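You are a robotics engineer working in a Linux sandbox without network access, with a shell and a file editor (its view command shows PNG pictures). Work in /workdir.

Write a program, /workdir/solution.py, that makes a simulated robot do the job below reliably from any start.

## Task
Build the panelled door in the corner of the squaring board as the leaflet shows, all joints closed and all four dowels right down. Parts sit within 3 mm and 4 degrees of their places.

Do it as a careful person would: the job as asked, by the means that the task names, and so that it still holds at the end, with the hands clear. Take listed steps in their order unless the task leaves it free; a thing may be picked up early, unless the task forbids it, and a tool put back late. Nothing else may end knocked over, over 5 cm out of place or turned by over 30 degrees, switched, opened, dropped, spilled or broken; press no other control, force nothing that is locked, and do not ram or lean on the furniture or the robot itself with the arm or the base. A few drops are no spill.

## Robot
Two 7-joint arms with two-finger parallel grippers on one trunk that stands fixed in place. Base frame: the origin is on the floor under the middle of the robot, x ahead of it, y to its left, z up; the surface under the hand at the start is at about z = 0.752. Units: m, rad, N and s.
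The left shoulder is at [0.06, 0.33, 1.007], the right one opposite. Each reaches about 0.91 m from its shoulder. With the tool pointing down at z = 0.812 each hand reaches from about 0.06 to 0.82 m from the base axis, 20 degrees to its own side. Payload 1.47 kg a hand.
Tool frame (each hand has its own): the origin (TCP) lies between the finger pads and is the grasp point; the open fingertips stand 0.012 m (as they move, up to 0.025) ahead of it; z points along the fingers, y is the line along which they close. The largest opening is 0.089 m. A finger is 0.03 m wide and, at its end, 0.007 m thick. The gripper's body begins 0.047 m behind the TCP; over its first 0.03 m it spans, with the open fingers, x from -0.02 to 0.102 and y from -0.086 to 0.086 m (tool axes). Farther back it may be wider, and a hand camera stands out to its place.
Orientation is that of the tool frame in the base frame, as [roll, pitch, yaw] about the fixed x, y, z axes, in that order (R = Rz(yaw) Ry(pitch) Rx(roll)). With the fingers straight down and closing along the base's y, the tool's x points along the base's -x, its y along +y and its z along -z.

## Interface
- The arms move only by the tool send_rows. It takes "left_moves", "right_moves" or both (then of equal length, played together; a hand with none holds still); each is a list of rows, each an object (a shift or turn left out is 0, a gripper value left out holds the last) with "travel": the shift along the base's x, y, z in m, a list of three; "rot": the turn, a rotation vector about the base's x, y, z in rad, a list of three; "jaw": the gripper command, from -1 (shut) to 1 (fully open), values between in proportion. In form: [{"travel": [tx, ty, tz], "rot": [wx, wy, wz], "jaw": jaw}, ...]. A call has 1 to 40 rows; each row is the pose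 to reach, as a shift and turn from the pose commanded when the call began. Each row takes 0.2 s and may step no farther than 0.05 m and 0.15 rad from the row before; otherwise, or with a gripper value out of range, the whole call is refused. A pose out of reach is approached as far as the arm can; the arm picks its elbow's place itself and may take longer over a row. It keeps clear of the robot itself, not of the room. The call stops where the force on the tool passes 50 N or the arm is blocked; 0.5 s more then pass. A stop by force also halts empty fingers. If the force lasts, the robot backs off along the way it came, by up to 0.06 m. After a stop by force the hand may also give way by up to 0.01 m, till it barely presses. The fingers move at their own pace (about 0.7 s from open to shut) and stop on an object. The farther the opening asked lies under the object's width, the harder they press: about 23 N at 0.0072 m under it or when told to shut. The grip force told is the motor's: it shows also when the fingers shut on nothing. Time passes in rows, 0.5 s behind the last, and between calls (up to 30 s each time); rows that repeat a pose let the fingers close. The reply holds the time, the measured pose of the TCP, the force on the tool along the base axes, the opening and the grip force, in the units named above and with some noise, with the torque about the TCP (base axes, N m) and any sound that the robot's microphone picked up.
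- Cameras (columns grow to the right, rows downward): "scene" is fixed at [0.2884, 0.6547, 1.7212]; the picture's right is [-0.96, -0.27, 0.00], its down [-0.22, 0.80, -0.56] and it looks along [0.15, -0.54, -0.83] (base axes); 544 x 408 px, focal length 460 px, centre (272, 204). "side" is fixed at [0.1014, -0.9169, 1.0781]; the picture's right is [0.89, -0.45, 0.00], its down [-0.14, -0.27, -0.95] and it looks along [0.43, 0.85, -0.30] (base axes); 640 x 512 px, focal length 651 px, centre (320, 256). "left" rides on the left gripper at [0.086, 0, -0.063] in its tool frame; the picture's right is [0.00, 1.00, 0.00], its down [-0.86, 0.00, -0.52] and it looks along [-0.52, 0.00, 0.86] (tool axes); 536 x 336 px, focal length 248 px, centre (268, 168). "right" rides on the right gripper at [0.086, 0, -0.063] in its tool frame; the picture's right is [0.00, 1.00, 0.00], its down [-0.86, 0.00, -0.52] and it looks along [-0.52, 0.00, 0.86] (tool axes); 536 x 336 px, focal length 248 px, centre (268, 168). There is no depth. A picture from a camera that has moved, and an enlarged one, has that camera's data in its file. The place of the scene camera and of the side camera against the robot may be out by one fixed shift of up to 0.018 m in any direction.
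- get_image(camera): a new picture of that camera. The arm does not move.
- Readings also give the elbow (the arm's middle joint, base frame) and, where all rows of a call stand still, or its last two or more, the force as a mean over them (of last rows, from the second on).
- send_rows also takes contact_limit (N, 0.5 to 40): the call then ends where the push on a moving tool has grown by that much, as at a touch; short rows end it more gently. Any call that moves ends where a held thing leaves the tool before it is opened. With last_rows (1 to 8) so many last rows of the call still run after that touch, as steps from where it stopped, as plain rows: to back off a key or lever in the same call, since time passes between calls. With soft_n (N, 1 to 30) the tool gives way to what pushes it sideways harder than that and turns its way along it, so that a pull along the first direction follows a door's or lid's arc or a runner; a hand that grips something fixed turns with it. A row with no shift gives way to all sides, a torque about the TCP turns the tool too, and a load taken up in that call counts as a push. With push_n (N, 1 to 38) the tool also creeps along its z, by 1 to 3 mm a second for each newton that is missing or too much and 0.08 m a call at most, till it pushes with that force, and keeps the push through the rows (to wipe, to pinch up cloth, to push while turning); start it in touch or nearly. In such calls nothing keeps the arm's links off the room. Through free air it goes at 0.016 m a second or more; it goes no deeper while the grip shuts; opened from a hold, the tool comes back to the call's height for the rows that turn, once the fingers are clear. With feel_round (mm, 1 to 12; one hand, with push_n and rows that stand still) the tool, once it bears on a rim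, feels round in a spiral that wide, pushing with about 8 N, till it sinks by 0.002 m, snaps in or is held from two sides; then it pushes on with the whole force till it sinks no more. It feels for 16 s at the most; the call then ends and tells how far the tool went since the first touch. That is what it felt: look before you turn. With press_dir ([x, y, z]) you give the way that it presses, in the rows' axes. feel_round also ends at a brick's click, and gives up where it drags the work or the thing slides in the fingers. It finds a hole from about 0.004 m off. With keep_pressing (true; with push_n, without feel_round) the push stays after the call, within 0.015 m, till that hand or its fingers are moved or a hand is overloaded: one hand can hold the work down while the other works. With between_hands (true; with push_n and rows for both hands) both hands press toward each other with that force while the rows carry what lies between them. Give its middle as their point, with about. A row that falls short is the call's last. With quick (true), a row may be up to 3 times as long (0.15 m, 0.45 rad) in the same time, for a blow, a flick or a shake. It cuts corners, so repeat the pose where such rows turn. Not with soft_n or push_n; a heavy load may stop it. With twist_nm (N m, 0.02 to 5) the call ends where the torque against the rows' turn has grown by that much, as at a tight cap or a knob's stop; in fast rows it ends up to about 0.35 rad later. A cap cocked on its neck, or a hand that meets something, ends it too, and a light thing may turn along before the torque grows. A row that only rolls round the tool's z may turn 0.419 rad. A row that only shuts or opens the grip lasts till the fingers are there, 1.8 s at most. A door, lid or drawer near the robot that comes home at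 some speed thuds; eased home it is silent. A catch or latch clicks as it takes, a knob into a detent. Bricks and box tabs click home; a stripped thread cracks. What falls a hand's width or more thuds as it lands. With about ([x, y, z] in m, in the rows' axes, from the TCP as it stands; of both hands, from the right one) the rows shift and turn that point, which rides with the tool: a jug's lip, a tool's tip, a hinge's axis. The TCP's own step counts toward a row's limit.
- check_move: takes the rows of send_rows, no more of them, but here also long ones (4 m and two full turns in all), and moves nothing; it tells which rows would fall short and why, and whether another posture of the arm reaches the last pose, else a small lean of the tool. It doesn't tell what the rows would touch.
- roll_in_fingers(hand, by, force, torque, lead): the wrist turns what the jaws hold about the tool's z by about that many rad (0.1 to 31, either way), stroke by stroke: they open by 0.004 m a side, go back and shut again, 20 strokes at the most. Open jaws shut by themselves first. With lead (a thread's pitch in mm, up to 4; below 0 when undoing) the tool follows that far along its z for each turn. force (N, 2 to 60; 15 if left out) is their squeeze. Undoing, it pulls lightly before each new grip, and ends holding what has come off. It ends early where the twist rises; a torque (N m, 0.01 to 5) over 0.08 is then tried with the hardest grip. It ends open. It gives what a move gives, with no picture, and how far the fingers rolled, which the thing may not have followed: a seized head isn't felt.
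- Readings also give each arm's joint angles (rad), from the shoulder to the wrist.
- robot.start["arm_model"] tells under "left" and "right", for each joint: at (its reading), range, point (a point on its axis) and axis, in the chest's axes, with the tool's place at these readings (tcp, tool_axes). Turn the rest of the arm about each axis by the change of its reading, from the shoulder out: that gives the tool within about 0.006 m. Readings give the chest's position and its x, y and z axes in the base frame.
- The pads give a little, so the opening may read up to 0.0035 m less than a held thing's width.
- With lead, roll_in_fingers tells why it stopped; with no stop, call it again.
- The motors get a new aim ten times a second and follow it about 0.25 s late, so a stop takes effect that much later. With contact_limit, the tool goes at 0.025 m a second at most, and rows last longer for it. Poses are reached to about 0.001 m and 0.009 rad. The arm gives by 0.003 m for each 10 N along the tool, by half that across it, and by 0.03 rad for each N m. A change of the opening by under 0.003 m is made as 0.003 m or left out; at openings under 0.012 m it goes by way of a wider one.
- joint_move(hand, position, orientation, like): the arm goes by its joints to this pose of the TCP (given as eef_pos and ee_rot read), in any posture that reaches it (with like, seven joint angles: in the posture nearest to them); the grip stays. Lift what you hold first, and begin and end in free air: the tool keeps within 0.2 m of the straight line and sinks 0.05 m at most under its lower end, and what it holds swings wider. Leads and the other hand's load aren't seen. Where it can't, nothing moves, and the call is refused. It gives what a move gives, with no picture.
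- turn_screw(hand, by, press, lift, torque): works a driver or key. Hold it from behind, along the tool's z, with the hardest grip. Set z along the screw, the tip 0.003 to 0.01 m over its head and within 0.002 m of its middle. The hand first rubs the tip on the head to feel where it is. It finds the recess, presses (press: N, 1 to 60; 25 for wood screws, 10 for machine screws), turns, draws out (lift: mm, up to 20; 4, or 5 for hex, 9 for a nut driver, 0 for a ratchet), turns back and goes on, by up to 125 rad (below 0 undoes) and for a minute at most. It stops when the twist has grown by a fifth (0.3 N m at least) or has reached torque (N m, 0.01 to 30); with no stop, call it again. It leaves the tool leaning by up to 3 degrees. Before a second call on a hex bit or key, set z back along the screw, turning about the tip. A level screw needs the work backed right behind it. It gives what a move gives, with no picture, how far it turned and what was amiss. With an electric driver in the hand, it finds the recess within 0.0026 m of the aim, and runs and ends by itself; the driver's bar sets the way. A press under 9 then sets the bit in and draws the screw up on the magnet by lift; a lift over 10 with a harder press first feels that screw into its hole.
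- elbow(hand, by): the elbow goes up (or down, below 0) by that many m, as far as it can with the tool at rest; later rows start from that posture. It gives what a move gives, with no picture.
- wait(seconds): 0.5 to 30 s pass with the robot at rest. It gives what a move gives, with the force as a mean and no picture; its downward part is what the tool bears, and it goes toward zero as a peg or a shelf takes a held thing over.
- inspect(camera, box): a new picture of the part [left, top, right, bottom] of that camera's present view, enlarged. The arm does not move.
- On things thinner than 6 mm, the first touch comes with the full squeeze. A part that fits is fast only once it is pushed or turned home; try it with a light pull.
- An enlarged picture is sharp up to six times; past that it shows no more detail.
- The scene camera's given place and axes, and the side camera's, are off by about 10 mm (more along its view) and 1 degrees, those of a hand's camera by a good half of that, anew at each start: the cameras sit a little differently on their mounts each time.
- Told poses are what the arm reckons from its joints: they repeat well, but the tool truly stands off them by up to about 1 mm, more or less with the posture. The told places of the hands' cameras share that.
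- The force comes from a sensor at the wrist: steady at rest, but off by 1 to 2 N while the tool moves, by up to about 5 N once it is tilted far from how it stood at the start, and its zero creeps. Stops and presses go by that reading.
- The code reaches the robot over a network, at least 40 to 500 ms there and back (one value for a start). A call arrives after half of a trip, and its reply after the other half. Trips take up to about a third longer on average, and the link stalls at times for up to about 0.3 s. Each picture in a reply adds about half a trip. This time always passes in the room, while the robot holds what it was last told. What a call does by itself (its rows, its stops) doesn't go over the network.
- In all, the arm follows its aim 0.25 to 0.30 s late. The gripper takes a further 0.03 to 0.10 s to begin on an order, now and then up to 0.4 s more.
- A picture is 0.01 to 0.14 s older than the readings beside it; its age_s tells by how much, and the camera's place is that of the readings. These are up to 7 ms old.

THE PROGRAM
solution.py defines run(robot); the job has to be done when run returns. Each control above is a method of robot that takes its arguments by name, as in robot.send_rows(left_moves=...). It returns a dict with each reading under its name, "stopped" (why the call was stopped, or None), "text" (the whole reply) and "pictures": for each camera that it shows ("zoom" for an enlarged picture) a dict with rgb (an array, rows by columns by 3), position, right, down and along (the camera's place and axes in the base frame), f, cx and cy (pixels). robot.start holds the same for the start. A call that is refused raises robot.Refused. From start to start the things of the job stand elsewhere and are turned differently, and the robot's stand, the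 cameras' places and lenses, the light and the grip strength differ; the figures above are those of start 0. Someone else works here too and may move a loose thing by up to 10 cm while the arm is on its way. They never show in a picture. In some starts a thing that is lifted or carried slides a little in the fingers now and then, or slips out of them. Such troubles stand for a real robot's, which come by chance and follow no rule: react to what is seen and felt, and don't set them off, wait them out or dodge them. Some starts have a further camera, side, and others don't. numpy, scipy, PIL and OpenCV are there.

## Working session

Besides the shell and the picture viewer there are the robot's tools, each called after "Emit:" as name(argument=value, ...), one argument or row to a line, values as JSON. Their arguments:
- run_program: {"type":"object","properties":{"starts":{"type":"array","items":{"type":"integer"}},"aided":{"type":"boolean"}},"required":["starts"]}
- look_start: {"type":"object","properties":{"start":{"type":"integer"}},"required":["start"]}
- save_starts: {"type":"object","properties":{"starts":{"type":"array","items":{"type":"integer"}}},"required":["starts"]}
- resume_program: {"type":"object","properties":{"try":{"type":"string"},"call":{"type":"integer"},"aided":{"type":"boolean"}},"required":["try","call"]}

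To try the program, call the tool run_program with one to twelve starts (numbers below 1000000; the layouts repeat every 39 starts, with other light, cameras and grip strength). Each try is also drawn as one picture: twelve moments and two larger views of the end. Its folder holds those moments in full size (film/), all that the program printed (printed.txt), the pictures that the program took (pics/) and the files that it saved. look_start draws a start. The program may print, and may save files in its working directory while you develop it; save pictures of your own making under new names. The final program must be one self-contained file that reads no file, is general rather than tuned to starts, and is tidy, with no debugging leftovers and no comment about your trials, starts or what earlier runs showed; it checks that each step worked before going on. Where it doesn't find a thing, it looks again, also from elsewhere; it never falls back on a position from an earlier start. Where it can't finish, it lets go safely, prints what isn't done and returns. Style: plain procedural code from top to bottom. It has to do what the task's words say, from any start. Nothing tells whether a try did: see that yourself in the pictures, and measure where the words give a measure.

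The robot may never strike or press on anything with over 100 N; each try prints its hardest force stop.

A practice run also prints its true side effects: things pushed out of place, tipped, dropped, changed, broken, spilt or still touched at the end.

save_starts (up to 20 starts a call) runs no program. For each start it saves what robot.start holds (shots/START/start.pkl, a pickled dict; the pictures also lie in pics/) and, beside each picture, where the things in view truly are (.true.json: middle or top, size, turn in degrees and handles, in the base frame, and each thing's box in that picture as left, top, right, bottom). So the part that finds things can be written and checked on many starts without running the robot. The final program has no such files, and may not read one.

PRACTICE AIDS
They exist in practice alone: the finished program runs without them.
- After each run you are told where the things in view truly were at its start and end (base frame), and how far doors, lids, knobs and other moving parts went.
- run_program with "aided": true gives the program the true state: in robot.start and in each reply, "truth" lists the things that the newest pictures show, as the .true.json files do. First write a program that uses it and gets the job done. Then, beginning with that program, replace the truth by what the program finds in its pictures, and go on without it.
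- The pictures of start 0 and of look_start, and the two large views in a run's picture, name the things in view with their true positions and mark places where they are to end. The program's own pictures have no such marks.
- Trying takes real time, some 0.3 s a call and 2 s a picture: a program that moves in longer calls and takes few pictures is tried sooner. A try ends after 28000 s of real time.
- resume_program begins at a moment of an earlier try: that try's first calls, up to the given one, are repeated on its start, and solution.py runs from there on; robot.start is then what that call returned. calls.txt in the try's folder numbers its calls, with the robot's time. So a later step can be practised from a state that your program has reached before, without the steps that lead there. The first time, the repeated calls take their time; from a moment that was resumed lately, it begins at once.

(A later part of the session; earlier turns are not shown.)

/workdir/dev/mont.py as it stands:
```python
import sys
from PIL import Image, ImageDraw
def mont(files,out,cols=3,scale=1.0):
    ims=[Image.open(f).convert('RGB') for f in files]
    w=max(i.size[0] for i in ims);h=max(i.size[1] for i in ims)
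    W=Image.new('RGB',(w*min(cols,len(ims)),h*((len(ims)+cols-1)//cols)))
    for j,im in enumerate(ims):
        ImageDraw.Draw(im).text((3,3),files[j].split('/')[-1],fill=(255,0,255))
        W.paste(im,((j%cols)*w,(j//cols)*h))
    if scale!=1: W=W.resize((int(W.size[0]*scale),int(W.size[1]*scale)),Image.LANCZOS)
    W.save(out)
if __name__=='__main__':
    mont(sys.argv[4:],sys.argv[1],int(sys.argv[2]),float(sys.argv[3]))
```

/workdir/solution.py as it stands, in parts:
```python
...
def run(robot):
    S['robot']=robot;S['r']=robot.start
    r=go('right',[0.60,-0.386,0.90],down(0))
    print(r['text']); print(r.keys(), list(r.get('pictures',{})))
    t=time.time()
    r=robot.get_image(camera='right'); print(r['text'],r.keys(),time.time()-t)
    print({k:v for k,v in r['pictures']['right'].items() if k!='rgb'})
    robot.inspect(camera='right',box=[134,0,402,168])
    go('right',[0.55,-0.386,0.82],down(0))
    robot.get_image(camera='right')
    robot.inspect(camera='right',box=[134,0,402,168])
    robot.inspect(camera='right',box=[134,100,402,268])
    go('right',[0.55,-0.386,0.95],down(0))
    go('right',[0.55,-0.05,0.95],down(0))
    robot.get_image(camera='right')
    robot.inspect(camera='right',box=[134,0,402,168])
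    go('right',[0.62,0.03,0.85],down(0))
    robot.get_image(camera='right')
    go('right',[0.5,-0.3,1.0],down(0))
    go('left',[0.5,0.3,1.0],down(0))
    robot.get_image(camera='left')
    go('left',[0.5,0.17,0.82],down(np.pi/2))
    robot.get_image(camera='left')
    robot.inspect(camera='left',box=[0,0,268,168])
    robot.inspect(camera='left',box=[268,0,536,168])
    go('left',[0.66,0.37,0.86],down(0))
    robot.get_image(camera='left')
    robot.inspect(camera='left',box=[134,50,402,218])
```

View /workdir/pics/m0.png

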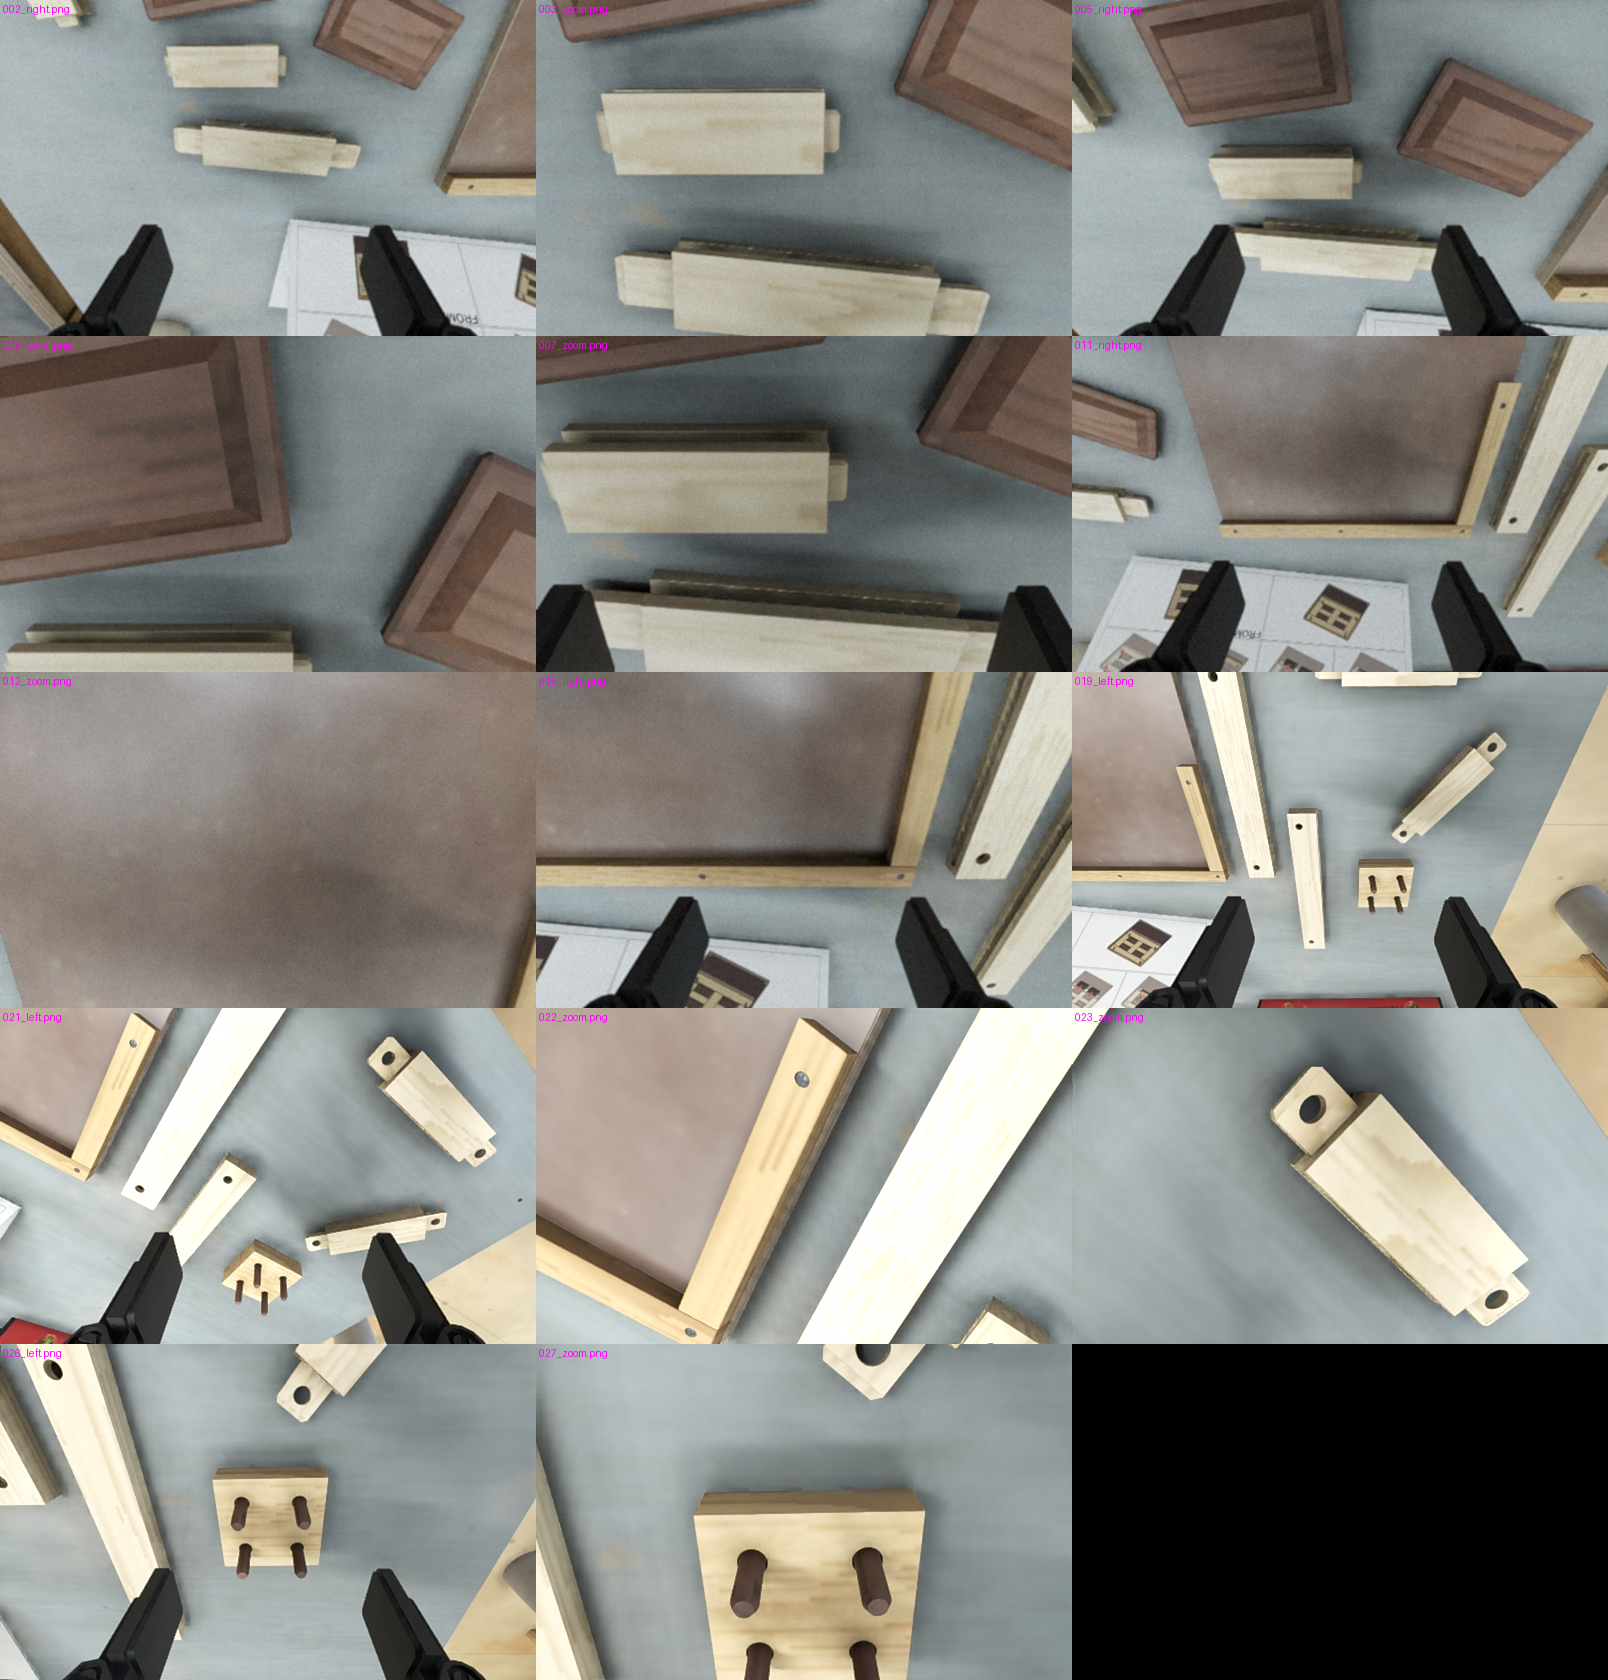

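```bash
cd /workdir; cat > dev/ortho.py <<'E'
import numpy as np, cv2, json, glob, pickle
from PIL import Image
def load(f):
    c=json.load(open(f.replace('.png','.json')))
    c={k:(np.array(v) if isinstance(v,list) else v) for k,v in c.items()}
    c['rgb']=np.array(Image.open(f).convert('RGB'))
    return c
def proj(c,P):
    d=np.asarray(P)-c['position']
    z=d@c['along']
    return np.stack([c['cx']+c['f']*(d@c['right'])/z,c['cy']+c['f']*(d@c['down'])/z],-1),z
def ortho(c,z,x0,x1,y0,y1,res):
    xs=np.arange(x1,x0,-res);ys=np.arange(y1,y0,-res)
    X,Y=np.meshgrid(xs,ys,indexing='ij')
    uv,d=proj(c,np.stack([X,Y,np.full_like(X,z)],-1))
    uv[d<=0]=-10
    return cv2.remap(c['rgb'],(uv[...,0]-.5).astype('f4'),(uv[...,1]-.5).astype('f4'),cv2.INTER_LINEAR)
E
python3 - <<'E'
import sys; sys.path.insert(0,'dev')
from ortho import *
W=[]
for i in range(20):
    s=pickle.load(open(f'shots/{i}/start.pkl','rb'))
    c=s['pictures']['scene']; c={k:np.array(v) for k,v in c.items()}
    o=ortho(c,0.755,0.2,1.1,-0.75,0.7,0.0036)
    T={}
    for f in glob.glob(f'shots/{i}/pics/*.true.json'):
        for t in json.load(open(f))['things']:
            T[(t['name'],tuple(t['centre']))]=t
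    px=lambda p:(int((0.7-p[1])/0.0036),int((1.1-p[0])/0.0036))
    for t in T.values():
        if t['name']=='leaflet':
            print(i,t['centre'],t['yaw'],t['size'])
            a=np.radians(t['yaw']);e=np.array([np.cos(a),np.sin(a)]);n=np.array([-e[1],e[0]])
            P=[px(np.array(t['centre'][:2])+e*sx*t['size'][0]/2+n*sy*t['size'][1]/2) for sx,sy in((1,1),(1,-1),(-1,-1),(-1,1))]
            cv2.polylines(o,[np.array(P)],True,(255,0,255))
    for y in (0.33,-0.33): cv2.circle(o,px((0.06,y)),int(0.715/0.0036),(0,0,255))
    cv2.putText(o,str(i),(5,20),0,0.7,(255,0,0),2)
    W.append(o)
Image.fromarray(np.vstack([np.hstack(W[k*4:k*4+4]) for k in range(5)])).save('pics/m0.png')
E
```

```text
0 [0.843, -0.165, 0.873] -98.0 [0.42, 0.193, 0.265]
```

View /workdir/pics/m0.png

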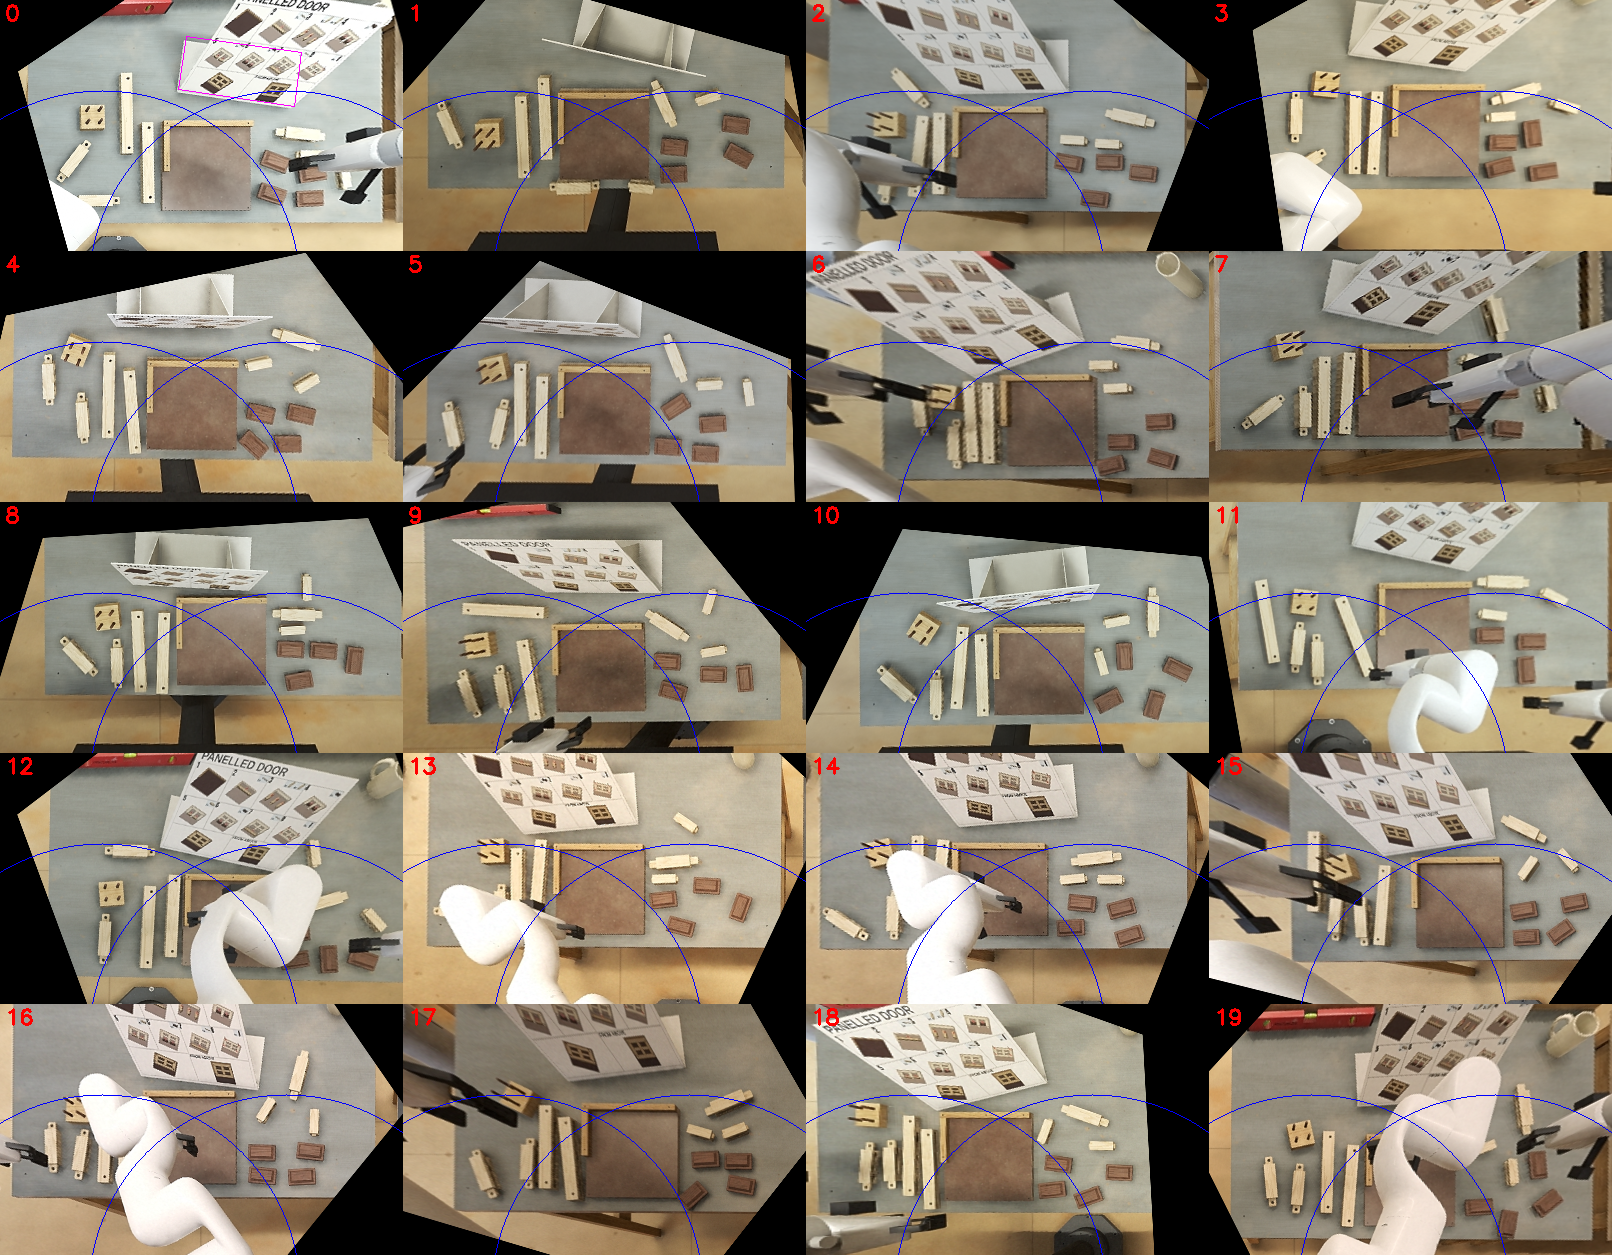

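```bash
cd /workdir; cat > dev/base1.py <<'E'
import numpy as np, time, pickle
from scipy.spatial.transform import Rotation as Rot
S={}
def tool(yaw=0.0, pitch=0.0, roll=0.0):
    # yaw 0: camera on the far side; pitch>0: fingers point toward camera side
    return (Rot.from_euler('z',yaw)*Rot.from_euler('y',-pitch)*Rot.from_euler('x',np.pi+roll)).as_matrix()
def rv(w): return Rot.from_rotvec(w).as_matrix()
def lg(R): return Rot.from_matrix(R).as_rotvec()
def fk(h,q):
    m=S['robot'].start['arm_model'][h] if 'model' not in S else S['model'][h]
    R=np.eye(3);t=np.array([0,0,1.007]);ax=[];pt=[]
    for i in range(7):
        a=np.array(m['axis'][i]);a/=np.linalg.norm(a);p=np.array(m['point'][i])
        ax.append(R@a);pt.append(R@p+t)
        Q=rv(a*(q[i]-m['at'][i]))
        t=t+R@(p-Q@p);R=R@Q
    p=R@m['tcp']+t
    ax=np.array(ax)
    J=np.vstack([np.cross(ax,p-np.array(pt)).T,ax.T])
    return p,R@np.array(m['tool_axes']).T,J
def pose(h):
    return np.array(S['r'][h+'_eef_pos']), Rot.from_euler('xyz',S['r'][h+'_ee_rot']).as_matrix()
def report(h,p,R,t):
    r=S['r'];p1,R1=pose(h)
    print(h,np.round(p,4),'err',np.round((p1-p)*1000,1),np.round(lg(R1@R.T),3),r['stopped'],'F',r[h+'_force'],'w',r[h+'_grip_width'],r[h+'_finger_force'],'q',r[h+'_joint angles'],'t',r['time_s'],'real',round(time.time()-t,1))
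def go(h,p,R=None,jaw=None,step=0.04,hold=1,**kw):
    p0,R0=pose(h)
    if R is None: R=R0
    d=np.array(p)-p0
    w=lg(R@R0.T)
    n=int(max(1,np.ceil(np.linalg.norm(d)/step),np.ceil(np.linalg.norm(w)/0.14)))
    rows=[]
    for i in list(range(1,n+1))+[n]*hold:
        r={'travel':(d*i/n).tolist(),'rot':(w*i/n).tolist()}
        if jaw is not None: r['jaw']=jaw
        rows.append(r)
    t=time.time()
    S['r']=S['robot'].send_rows(**{h+'_moves':rows},**kw)
    report(h,p,R,t)
    return S['r']
def unwind(h,yaw):
    p,R=pose(h)
    j=S['r'][h+'_joint angles'][6]
    sg=-np.sign(j)*(1 if h=='left' else -1)
    y0=np.arctan2(R[1,0],R[0,0])
    d=(sg*(yaw-y0))%(2*np.pi)*sg
    n=int(np.ceil(abs(d)/0.4))
    t=time.time()
    S['r']=S['robot'].send_rows(**{h+'_moves':[{'rot':[0,0,d*i/n]} for i in range(1,n+1)]})
    report(h,p,tool(yaw),t)
CAM=np.array([0.086,0,-0.063]);ALONG=np.array([-0.5165,0,0.8563])
def look(h,target,dist,R):
    p=np.array(target)-R@(CAM+ALONG*dist)
    return go(h,p,R)
def snap(h,zoom=1):
    if zoom==1: r=S['robot'].get_image(camera=h)
    else: r=S['robot'].inspect(camera=h,box=[268-268/zoom,168-168/zoom,268+268/zoom,168+168/zoom])
    S.setdefault('shots',[]).append((h,pose(h),list(r['pictures'].values())[0],r.get('truth')))
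    pickle.dump(S['shots'],open('shots.pkl','wb'))
E
cat dev/base1.py > solution.py; cat >> solution.py <<'E'
def run(robot):
    S['robot']=robot;S['r']=robot.start
    for h in('left','right'):
        p,R,J=fk(h,S['r'][h+'_joint angles']);print(p,pose(h)[0],lg(R@pose(h)[1].T))
    T=np.radians(31)
    unwind('right',0)
    go('right',[0.45,-0.35,1.0],tool(0,T))
    snap('right')
    h='right'
    look(h,[0.52,-0.296,0.75],0.2,tool(0,T));snap(h);snap(h,3)
    look(h,[0.545,-0.42,0.75],0.2,tool(0,T));snap(h,3)
    look(h,[0.62,-0.386,0.75],0.2,tool(0,T));snap(h);snap(h,2)
    look(h,[0.62,-0.386,0.75],0.2,tool(np.pi/2,0));snap(h);snap(h,3)
    look(h,[0.52,-0.296,0.75],0.2,tool(np.pi/2,-0.5));snap(h);snap(h,4)
    look(h,[0.52,-0.296,0.75],0.25,tool(0,0));snap(h)
    look(h,[0.52,-0.296,0.75],0.25,tool(-np.pi/2,0));snap(h)
    look(h,[0.545,-0.42,0.75],0.2,tool(-np.pi/2,-0.5));snap(h);snap(h,4)
    look(h,[0.52,-0.06,0.75],0.33,tool(0,T));snap(h)
    look(h,[0.52,-0.06,0.75],0.33,tool(np.pi/2,0));snap(h)
    look(h,[0.52,-0.06,0.75],0.33,tool(0,0));snap(h)
    look(h,[0.52,-0.06,0.75],0.33,tool(-np.pi/2,0));snap(h)
    go('right',[0.4,-0.4,1.0],tool(0,0))
    h='left'
    unwind(h,0)
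    look(h,[0.55,0.3,0.75],0.4,tool(0,T));snap(h)
    look(h,[0.55,0.3,0.75],0.3,tool(np.pi/2,0));snap(h)
    look(h,[0.55,0.3,0.75],0.3,tool(0,0));snap(h)
    look(h,[0.55,0.3,0.75],0.3,tool(-np.pi/2,0));snap(h)
    look(h,[0.517,0.17,0.75],0.25,tool(-np.pi/2,T));snap(h)
    look(h,[0.40,0.17,0.75],0.2,tool(-np.pi/2,T));snap(h,4)
    look(h,[0.40,0.17,0.75],0.22,tool(-np.pi/2,-0.6));snap(h);snap(h,3)
    look(h,[0.517,0.17,0.75],0.22,tool(-np.pi/2,-0.6));snap(h);snap(h,3)
    look(h,[0.381,0.359,0.75],0.2,tool(0,T));snap(h);snap(h,2)
    look(h,[0.381,0.43,0.75],0.2,tool(0,T));snap(h,5)
    look(h,[0.381,0.43,0.75],0.2,tool(np.pi/2,-0.6));snap(h,4)
    look(h,[0.68,0.37,0.77],0.2,tool(0,T));snap(h,3)
    look(h,[0.62,0.10,0.76],0.2,tool(0,T));snap(h)
E
```

```text
(no output)
```

Emit:
run_program(
  starts=[0],
  aided=true,
)

```text
start 0: the program ran to its end; ended at 84 s after 63 calls; force stops 0; side effects: none; picture: runs/005_start0/film.png
truly, at the start (base frame, m): door stile middle [0.517, 0.17, 0.75], turned 1.0 degrees; end rail middle [0.525, 0.436, 0.75], turned 53.0 degrees; short muntin middle [0.468, -0.541, 0.75], turned -173.0 degrees; raised panel middle [0.521, -0.296, 0.75], turned -111.0 degrees; raised panel middle [0.404, -0.283, 0.75], turned -108.0 degrees; door stile middle [0.695, 0.246, 0.75], turned 1.0 degrees; end rail middle [0.381, 0.359, 0.75], turned 1.0 degrees; short muntin middle [0.545, -0.42, 0.75], turned -90.0 degrees; raised panel middle [0.478, -0.43, 0.75], turned -82.0 degrees; raised panel middle [0.388, -0.421, 0.75], turned -88.0 degrees; lock rail middle [0.62, -0.386, 0.75], turned -6.0 degrees; walnut dowel middle [0.658, 0.391, 0.771], turned -89.0 degrees; walnut dowel middle [0.702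, 0.392, 0.771], turned -89.0 degrees; walnut dowel middle [0.659, 0.347, 0.771], turned -89.0 degrees; walnut dowel middle [0.703, 0.348, 0.771], turned -89.0 degrees; leaflet middle [0.843, -0.165, 0.873], turned -98.0 degrees
truly, at the end (base frame, m): door stile middle [0.517, 0.17, 0.75], turned 1.0 degrees; end rail middle [0.525, 0.436, 0.75], turned 53.0 degrees; short muntin middle [0.468, -0.541, 0.75], turned -173.0 degrees; raised panel middle [0.521, -0.296, 0.75], turned -111.0 degrees; raised panel middle [0.404, -0.283, 0.75], turned -108.0 degrees; door stile middle [0.695, 0.246, 0.75], turned 1.0 degrees; end rail middle [0.381, 0.359, 0.75], turned 1.0 degrees; short muntin middle [0.545, -0.42, 0.75], turned -90.0 degrees; raised panel middle [0.478, -0.43, 0.75], turned -82.0 degrees; raised panel middle [0.388, -0.421, 0.75], turned -88.0 degrees; lock rail middle [0.62, -0.386, 0.75], turned -6.0 degrees; walnut dowel middle [0.658, 0.391, 0.771], turned -89.0 degrees; walnut dowel middle [0.702, 0.392, 0.771], turned -89.0 degrees; walnut dowel middle [0.659, 0.347, 0.771], turned -89.0 degrees; walnut dowel middle [0.703, 0.348, 0.771], turned -89.0 degrees; peg holder middle [0.681, 0.37, 0.752], turned -89.0 degrees
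6184 1.003 ] err [ 0.1  0.1 -0.3] [ 0.002  0.002 -0.002] None F [-0.1, -0.2, 0.2] w 0.0887 0.1 q [-0.374, -0.276, -0.389, 2.201, -0.113, 1.197, -0.709] t 45.0 real 2.4
left [0.5094 0.3    1.0517] err [-0.8 -0.6  0.6] [-0.003  0.002  0.003] None F [0.4, 0.2, -1.3] w 0.0887 0.1 q [-0.124, -0.482, 0.187, 2.457, 0.091, 0.621, 0.012] t 47.8 real 3.6
left [0.55   0.369  0.9439] err [ 0.6  0.2 -0.3] [0.004 0.004 0.001] None F [-0.2, 0.1, -0.2] w 0.0887 0.0 q [-0.457, 0.106, 0.393, 1.991, -0.052, 1.056, 1.531] t 51.2 real 3.4
left [0.619  0.3    0.9439] err [0.4 0.6 0. ] [-0.009  0.002 -0.004] None F [-0.2, -0.1, -0.1] w 0.0887 0.0 q [-0.464, 0.377, 0.604, 1.691, -0.223, 1.145, 0.197] t 54.6 real 3.5
left [0.55   0.231  0.9439] err [-0.9  0.1  0.1] [-0.002 -0.007 -0.   ] None F [0.4, 0.2, -0.2] w 0.0887 0.1 q [-0.672, 0.18, 0.918, 1.974, -0.164, 1.056, -1.251] t 58.0 real 3.1
left [0.517  0.2108 0.9017] err [ 0.3 -0.2 -0.2] [-0.005  0.003  0.005] None F [-1.6, -1.4, 0.4] w 0.0887 0.0 q [-0.988, 0.171, 1.063, 2.215, 0.524, 0.876, -1.845] t 59.8 real 1.5
left [0.4    0.2109 0.8517] err [0.4 0.3 0.2] [ 0.007 -0.003 -0.005] None F [-1.4, -1.8, 0.1] w 0.0887 0.1 q [-0.929, -0.297, 0.997, 2.613, 1.018, 0.977, -2.25] t 61.6 real 1.6
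left [0.4    0.0764 0.8379] err [-0.1 -0.2  0. ] [-0.005  0.003  0.002] None F [1.4, 2.0, -1.1] w 0.0887 0.1 q [-1.19, -0.991, 1.805, 1.967, 0.476, 1.328, -1.218] t 64.4 real 2.6
left [0.517  0.0764 0.8379] err [0.  0.2 0.1] [-0.001 -0.001  0.003] None F [1.9, 2.6, -0.2] w 0.0887 0.1 q [-1.604, -1.091, 1.925, 1.587, 0.461, 1.375, -1.285] t 66.1 real 1.4
left [0.3401 0.359  0.8517] err [ 23.5 -39.3  -2.3] [ 0.123  0.122 -0.188] None F [0.7, -0.2, -1.1] w 0.0887 0.0 q [-0.223, -0.656, 0.538, 3.103, 0.724, 0.278, -0.602] t 70.3 real 3.7
left [0.3401 0.43   0.8517] err [-0.2 -0.1  0.3] [ 0.001  0.    -0.001] None F [0.3, -0.2, -1.4] w 0.0887 0.0 q [0.176, -0.988, -1.19, 3.105, -1.323, 0.471, 0.253] t 73.9 real 3.2
left [0.381  0.5054 0.8296] err [ 1.3  0.1 -0.1] [-0.004  0.005 -0.001] None F [-1.4, -1.7, 0.2] w 0.0887 0.0 q [1.134, -0.681, -1.817, 2.272, -0.199, 1.089, 1.087] t 77.7 real 3.2
left [0.6391 0.37   0.8717] err [-0.3 -0.2  0.1] [-0.007 -0.001 -0.006] None F [0.1, -0.1, -1.4] w 0.0887 0.1 q [1.97, -0.564, -2.065, 2.149, -1.189, 0.353, 0.764] t 81.5 real 3.1
left [0.5791 0.1    0.8617] err [-0.2 -0.3  0.4] [ 0.005  0.    -0.001] None F [0.3, -0.3, -1.0] w 0.0887 0.1 q [2.588, -0.499, -2.079, 2.142, -1.361, 0.618, 1.466] t 83.9 real 2.1
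```

```bash
cd /workdir; head -20 runs/005_start0/printed.txt; ls runs/005_start0; F=($(ls runs/005_start0/pics/*.png | grep -v 000_)); echo ${#F[@]}; python3 dev/mont.py pics/m0.png 3 1 ${F[@]:0:12};  python3 dev/mont.py pics/m1.png 3 1 ${F[@]:12:12}; python3 dev/mont.py pics/m2.png 3 1 ${F[@]:24:12}
```

```text
[0.33739288 0.61805301 1.00259672] [0.3375 0.6186 1.0031] [-0.00182457  0.00151231 -0.00212168]
[ 0.44621021 -0.12312984  1.02647727] [ 0.4461 -0.1233  1.0263] [-1.27834300e-03 -4.82355620e-04 -7.70220318e-05]
right [ 0.4461 -0.1233  1.0263] err [0.1 0.4 0.2] [-0.001  0.002 -0.002] None F [-0.4, 0.7, 0.4] w 0.0887 0.0 q [0.508, -0.134, -0.016, 2.016, 0.0, 1.262, 0.496] t 2.5 real 2.7
right [ 0.45 -0.35  1.  ] err [ 0.1 -0.5 -0.3] [ 0.001 -0.001  0.004] None F [-0.1, 0.5, 0.1] w 0.0887 0.2 q [0.264, -0.696, -0.335, 2.73, -0.349, 0.555, 0.187] t 4.5 real 1.9
right [ 0.4791 -0.296   0.8517] err [-0.1 -0.1  0.1] [-0.001  0.004 -0.008] None F [-0.1, 0.6, 0.2] w 0.0887 0.0 q [-0.384, -0.12, 0.319, 2.784, -0.757, -0.089, 0.724] t 6.6 real 2.2
right [ 0.5041 -0.42    0.8517] err [0.2 0.5 0.2] [ 0.001 -0.005  0.002] None F [-0.4, 0.7, 0.3] w 0.0887 0.1 q [1.173, -0.161, -1.468, 2.717, -0.187, -0.079, -0.148] t 8.5 real 2.1
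right [ 0.5791 -0.386   0.8517] err [ 0.2 -0.2 -0.2] [-0.005  0.001  0.004] None F [-0.3, 0.3, 0.0] w 0.0887 0.0 q [2.501, -0.185, -2.653, 2.478, -0.148, -0.033, -0.037] t 10.2 real 1.6
right [ 0.62   -0.3687  0.8583] err [-0.8 -0.6  0.3] [ 0.001  0.006 -0.006] None F [-0.4, 0.3, 0.1] w 0.0887 0.1 q [2.306, -0.623, -2.224, 1.78, -0.569, 1.033, -1.267] t 13.7 real 3.7
right [ 0.52   -0.2289  0.8367] err [0.2 1.  0.1] [-0.003 -0.007  0.009] None F [-0.7, 0.3, 0.4] w 0.0887 0.0 q [2.763, -0.492, -2.253, 2.002, -0.871, 1.262, -0.611] t 16.0 real 2.5
right [ 0.5631 -0.296   0.9011] err [ 0.5 -1.1 -0.1] [ 0.005 -0.002  0.   ] None F [-0.6, 0.6, 0.0] w 0.0887 0.0 q [2.347, -0.293, -2.222, 2.005, -0.276, 0.972, 0.262] t 19.6 real 3.7
right [ 0.52   -0.3391  0.9011] err [-0.4  1.  -0.2] [ 0.    -0.006  0.002] None F [-0.6, 0.5, 0.3] w 0.0887 0.0 q [2.285, -0.065, -2.293, 2.192, -0.061, 0.902, 1.597] t 22.9 real 3.3
right [ 0.545  -0.4871  0.8367] err [-0.3 -0.5 -0.5] [-0.001  0.006 -0.006] None F [-0.4, 0.8, -0.1] w 0.0887 0.0 q [2.124, -0.545, -2.532, 1.84, 0.164, 1.073, 1.037] t 25.1 real 2.0
right [ 0.4793 -0.06    0.9817] err [0.3 0.6 0.9] [-0.005 -0.002  0.   ] None F [-0.4, 0.5, 0.4] w 0.0887 0.1 q [2.524, 0.508, -1.92, 2.353, 0.288, 0.539, 0.452] t 29.2 real 3.5
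right [0.52   0.0244 0.9696] err [ 0.2 -0.6 -0.2] [-0.     0.004  0.   ] None F [-0.2, 0.5, 0.2] w 0.0887 0.1 q [2.965, -0.679, -1.972, 1.508, -0.628, 1.375, -0.536] t 32.6 real 3.0
right [ 0.6044 -0.06    0.9696] err [ 0.1 -0.8 -0.3] [-0.001  0.004  0.   ] None F [-0.1, 0.6, 0.0] w 0.0887 0.0 q [2.929, -0.703, -2.129, 1.358, -0.586, 1.398, 0.787] t 36.0 real 3.7
right [ 0.52   -0.1444  0.9696] err [0.  0.8 0.2] [-0.002 -0.006  0.006] None F [-0.5, 0.5, 0.1] w 0.0887 0.0 q [2.585, -0.148, -2.149, 1.932, -0.143, 1.127, 2.058] t 39.4 real 3.8
right [ 0.4 -0.4  1. ] err [-0.7  0.   0.1] [-0.006  0.002 -0.007] None F [-0.8, 0.8, -0.1] w 0.0887 0.1 q [2.36, 0.508, -2.651, 2.363, 0.239, 1.243, -0.417] t 42.8 real 3.7
left [0.3376 0.6184 1.003 ] err [ 0.1  0.1 -0.3] [ 0.002  0.002 -0.002] None F [-0.1, -0.2, 0.2] w 0.0887 0.1 q [-0.374, -0.276, -0.389, 2.201, -0.113, 1.197, -0.709] t 45.0 real 2.4
left [0.5094 0.3    1.0517] err [-0.8 -0.6  0.6] [-0.003  0.002  0.003] None F [0.4, 0.2, -1.3] w 0.0887 0.1 q [-0.124, -0.482, 0.187, 2.457, 0.091, 0.621, 0.012] t 47.8 real 3.6
left [0.55   0.369  0.9439] err [ 0.6  0.2 -0.3] [0.004 0.004 0.001] None F [-0.2, 0.1, -0.2] w 0.0887 0.0 q [-0.457, 0.106, 0.393, 1.991, -0.052, 1.056, 1.531] t 51.2 real 3.4
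calls.txt
film
film.png
pics
printed.txt
shots.pkl
solution.py
34
```

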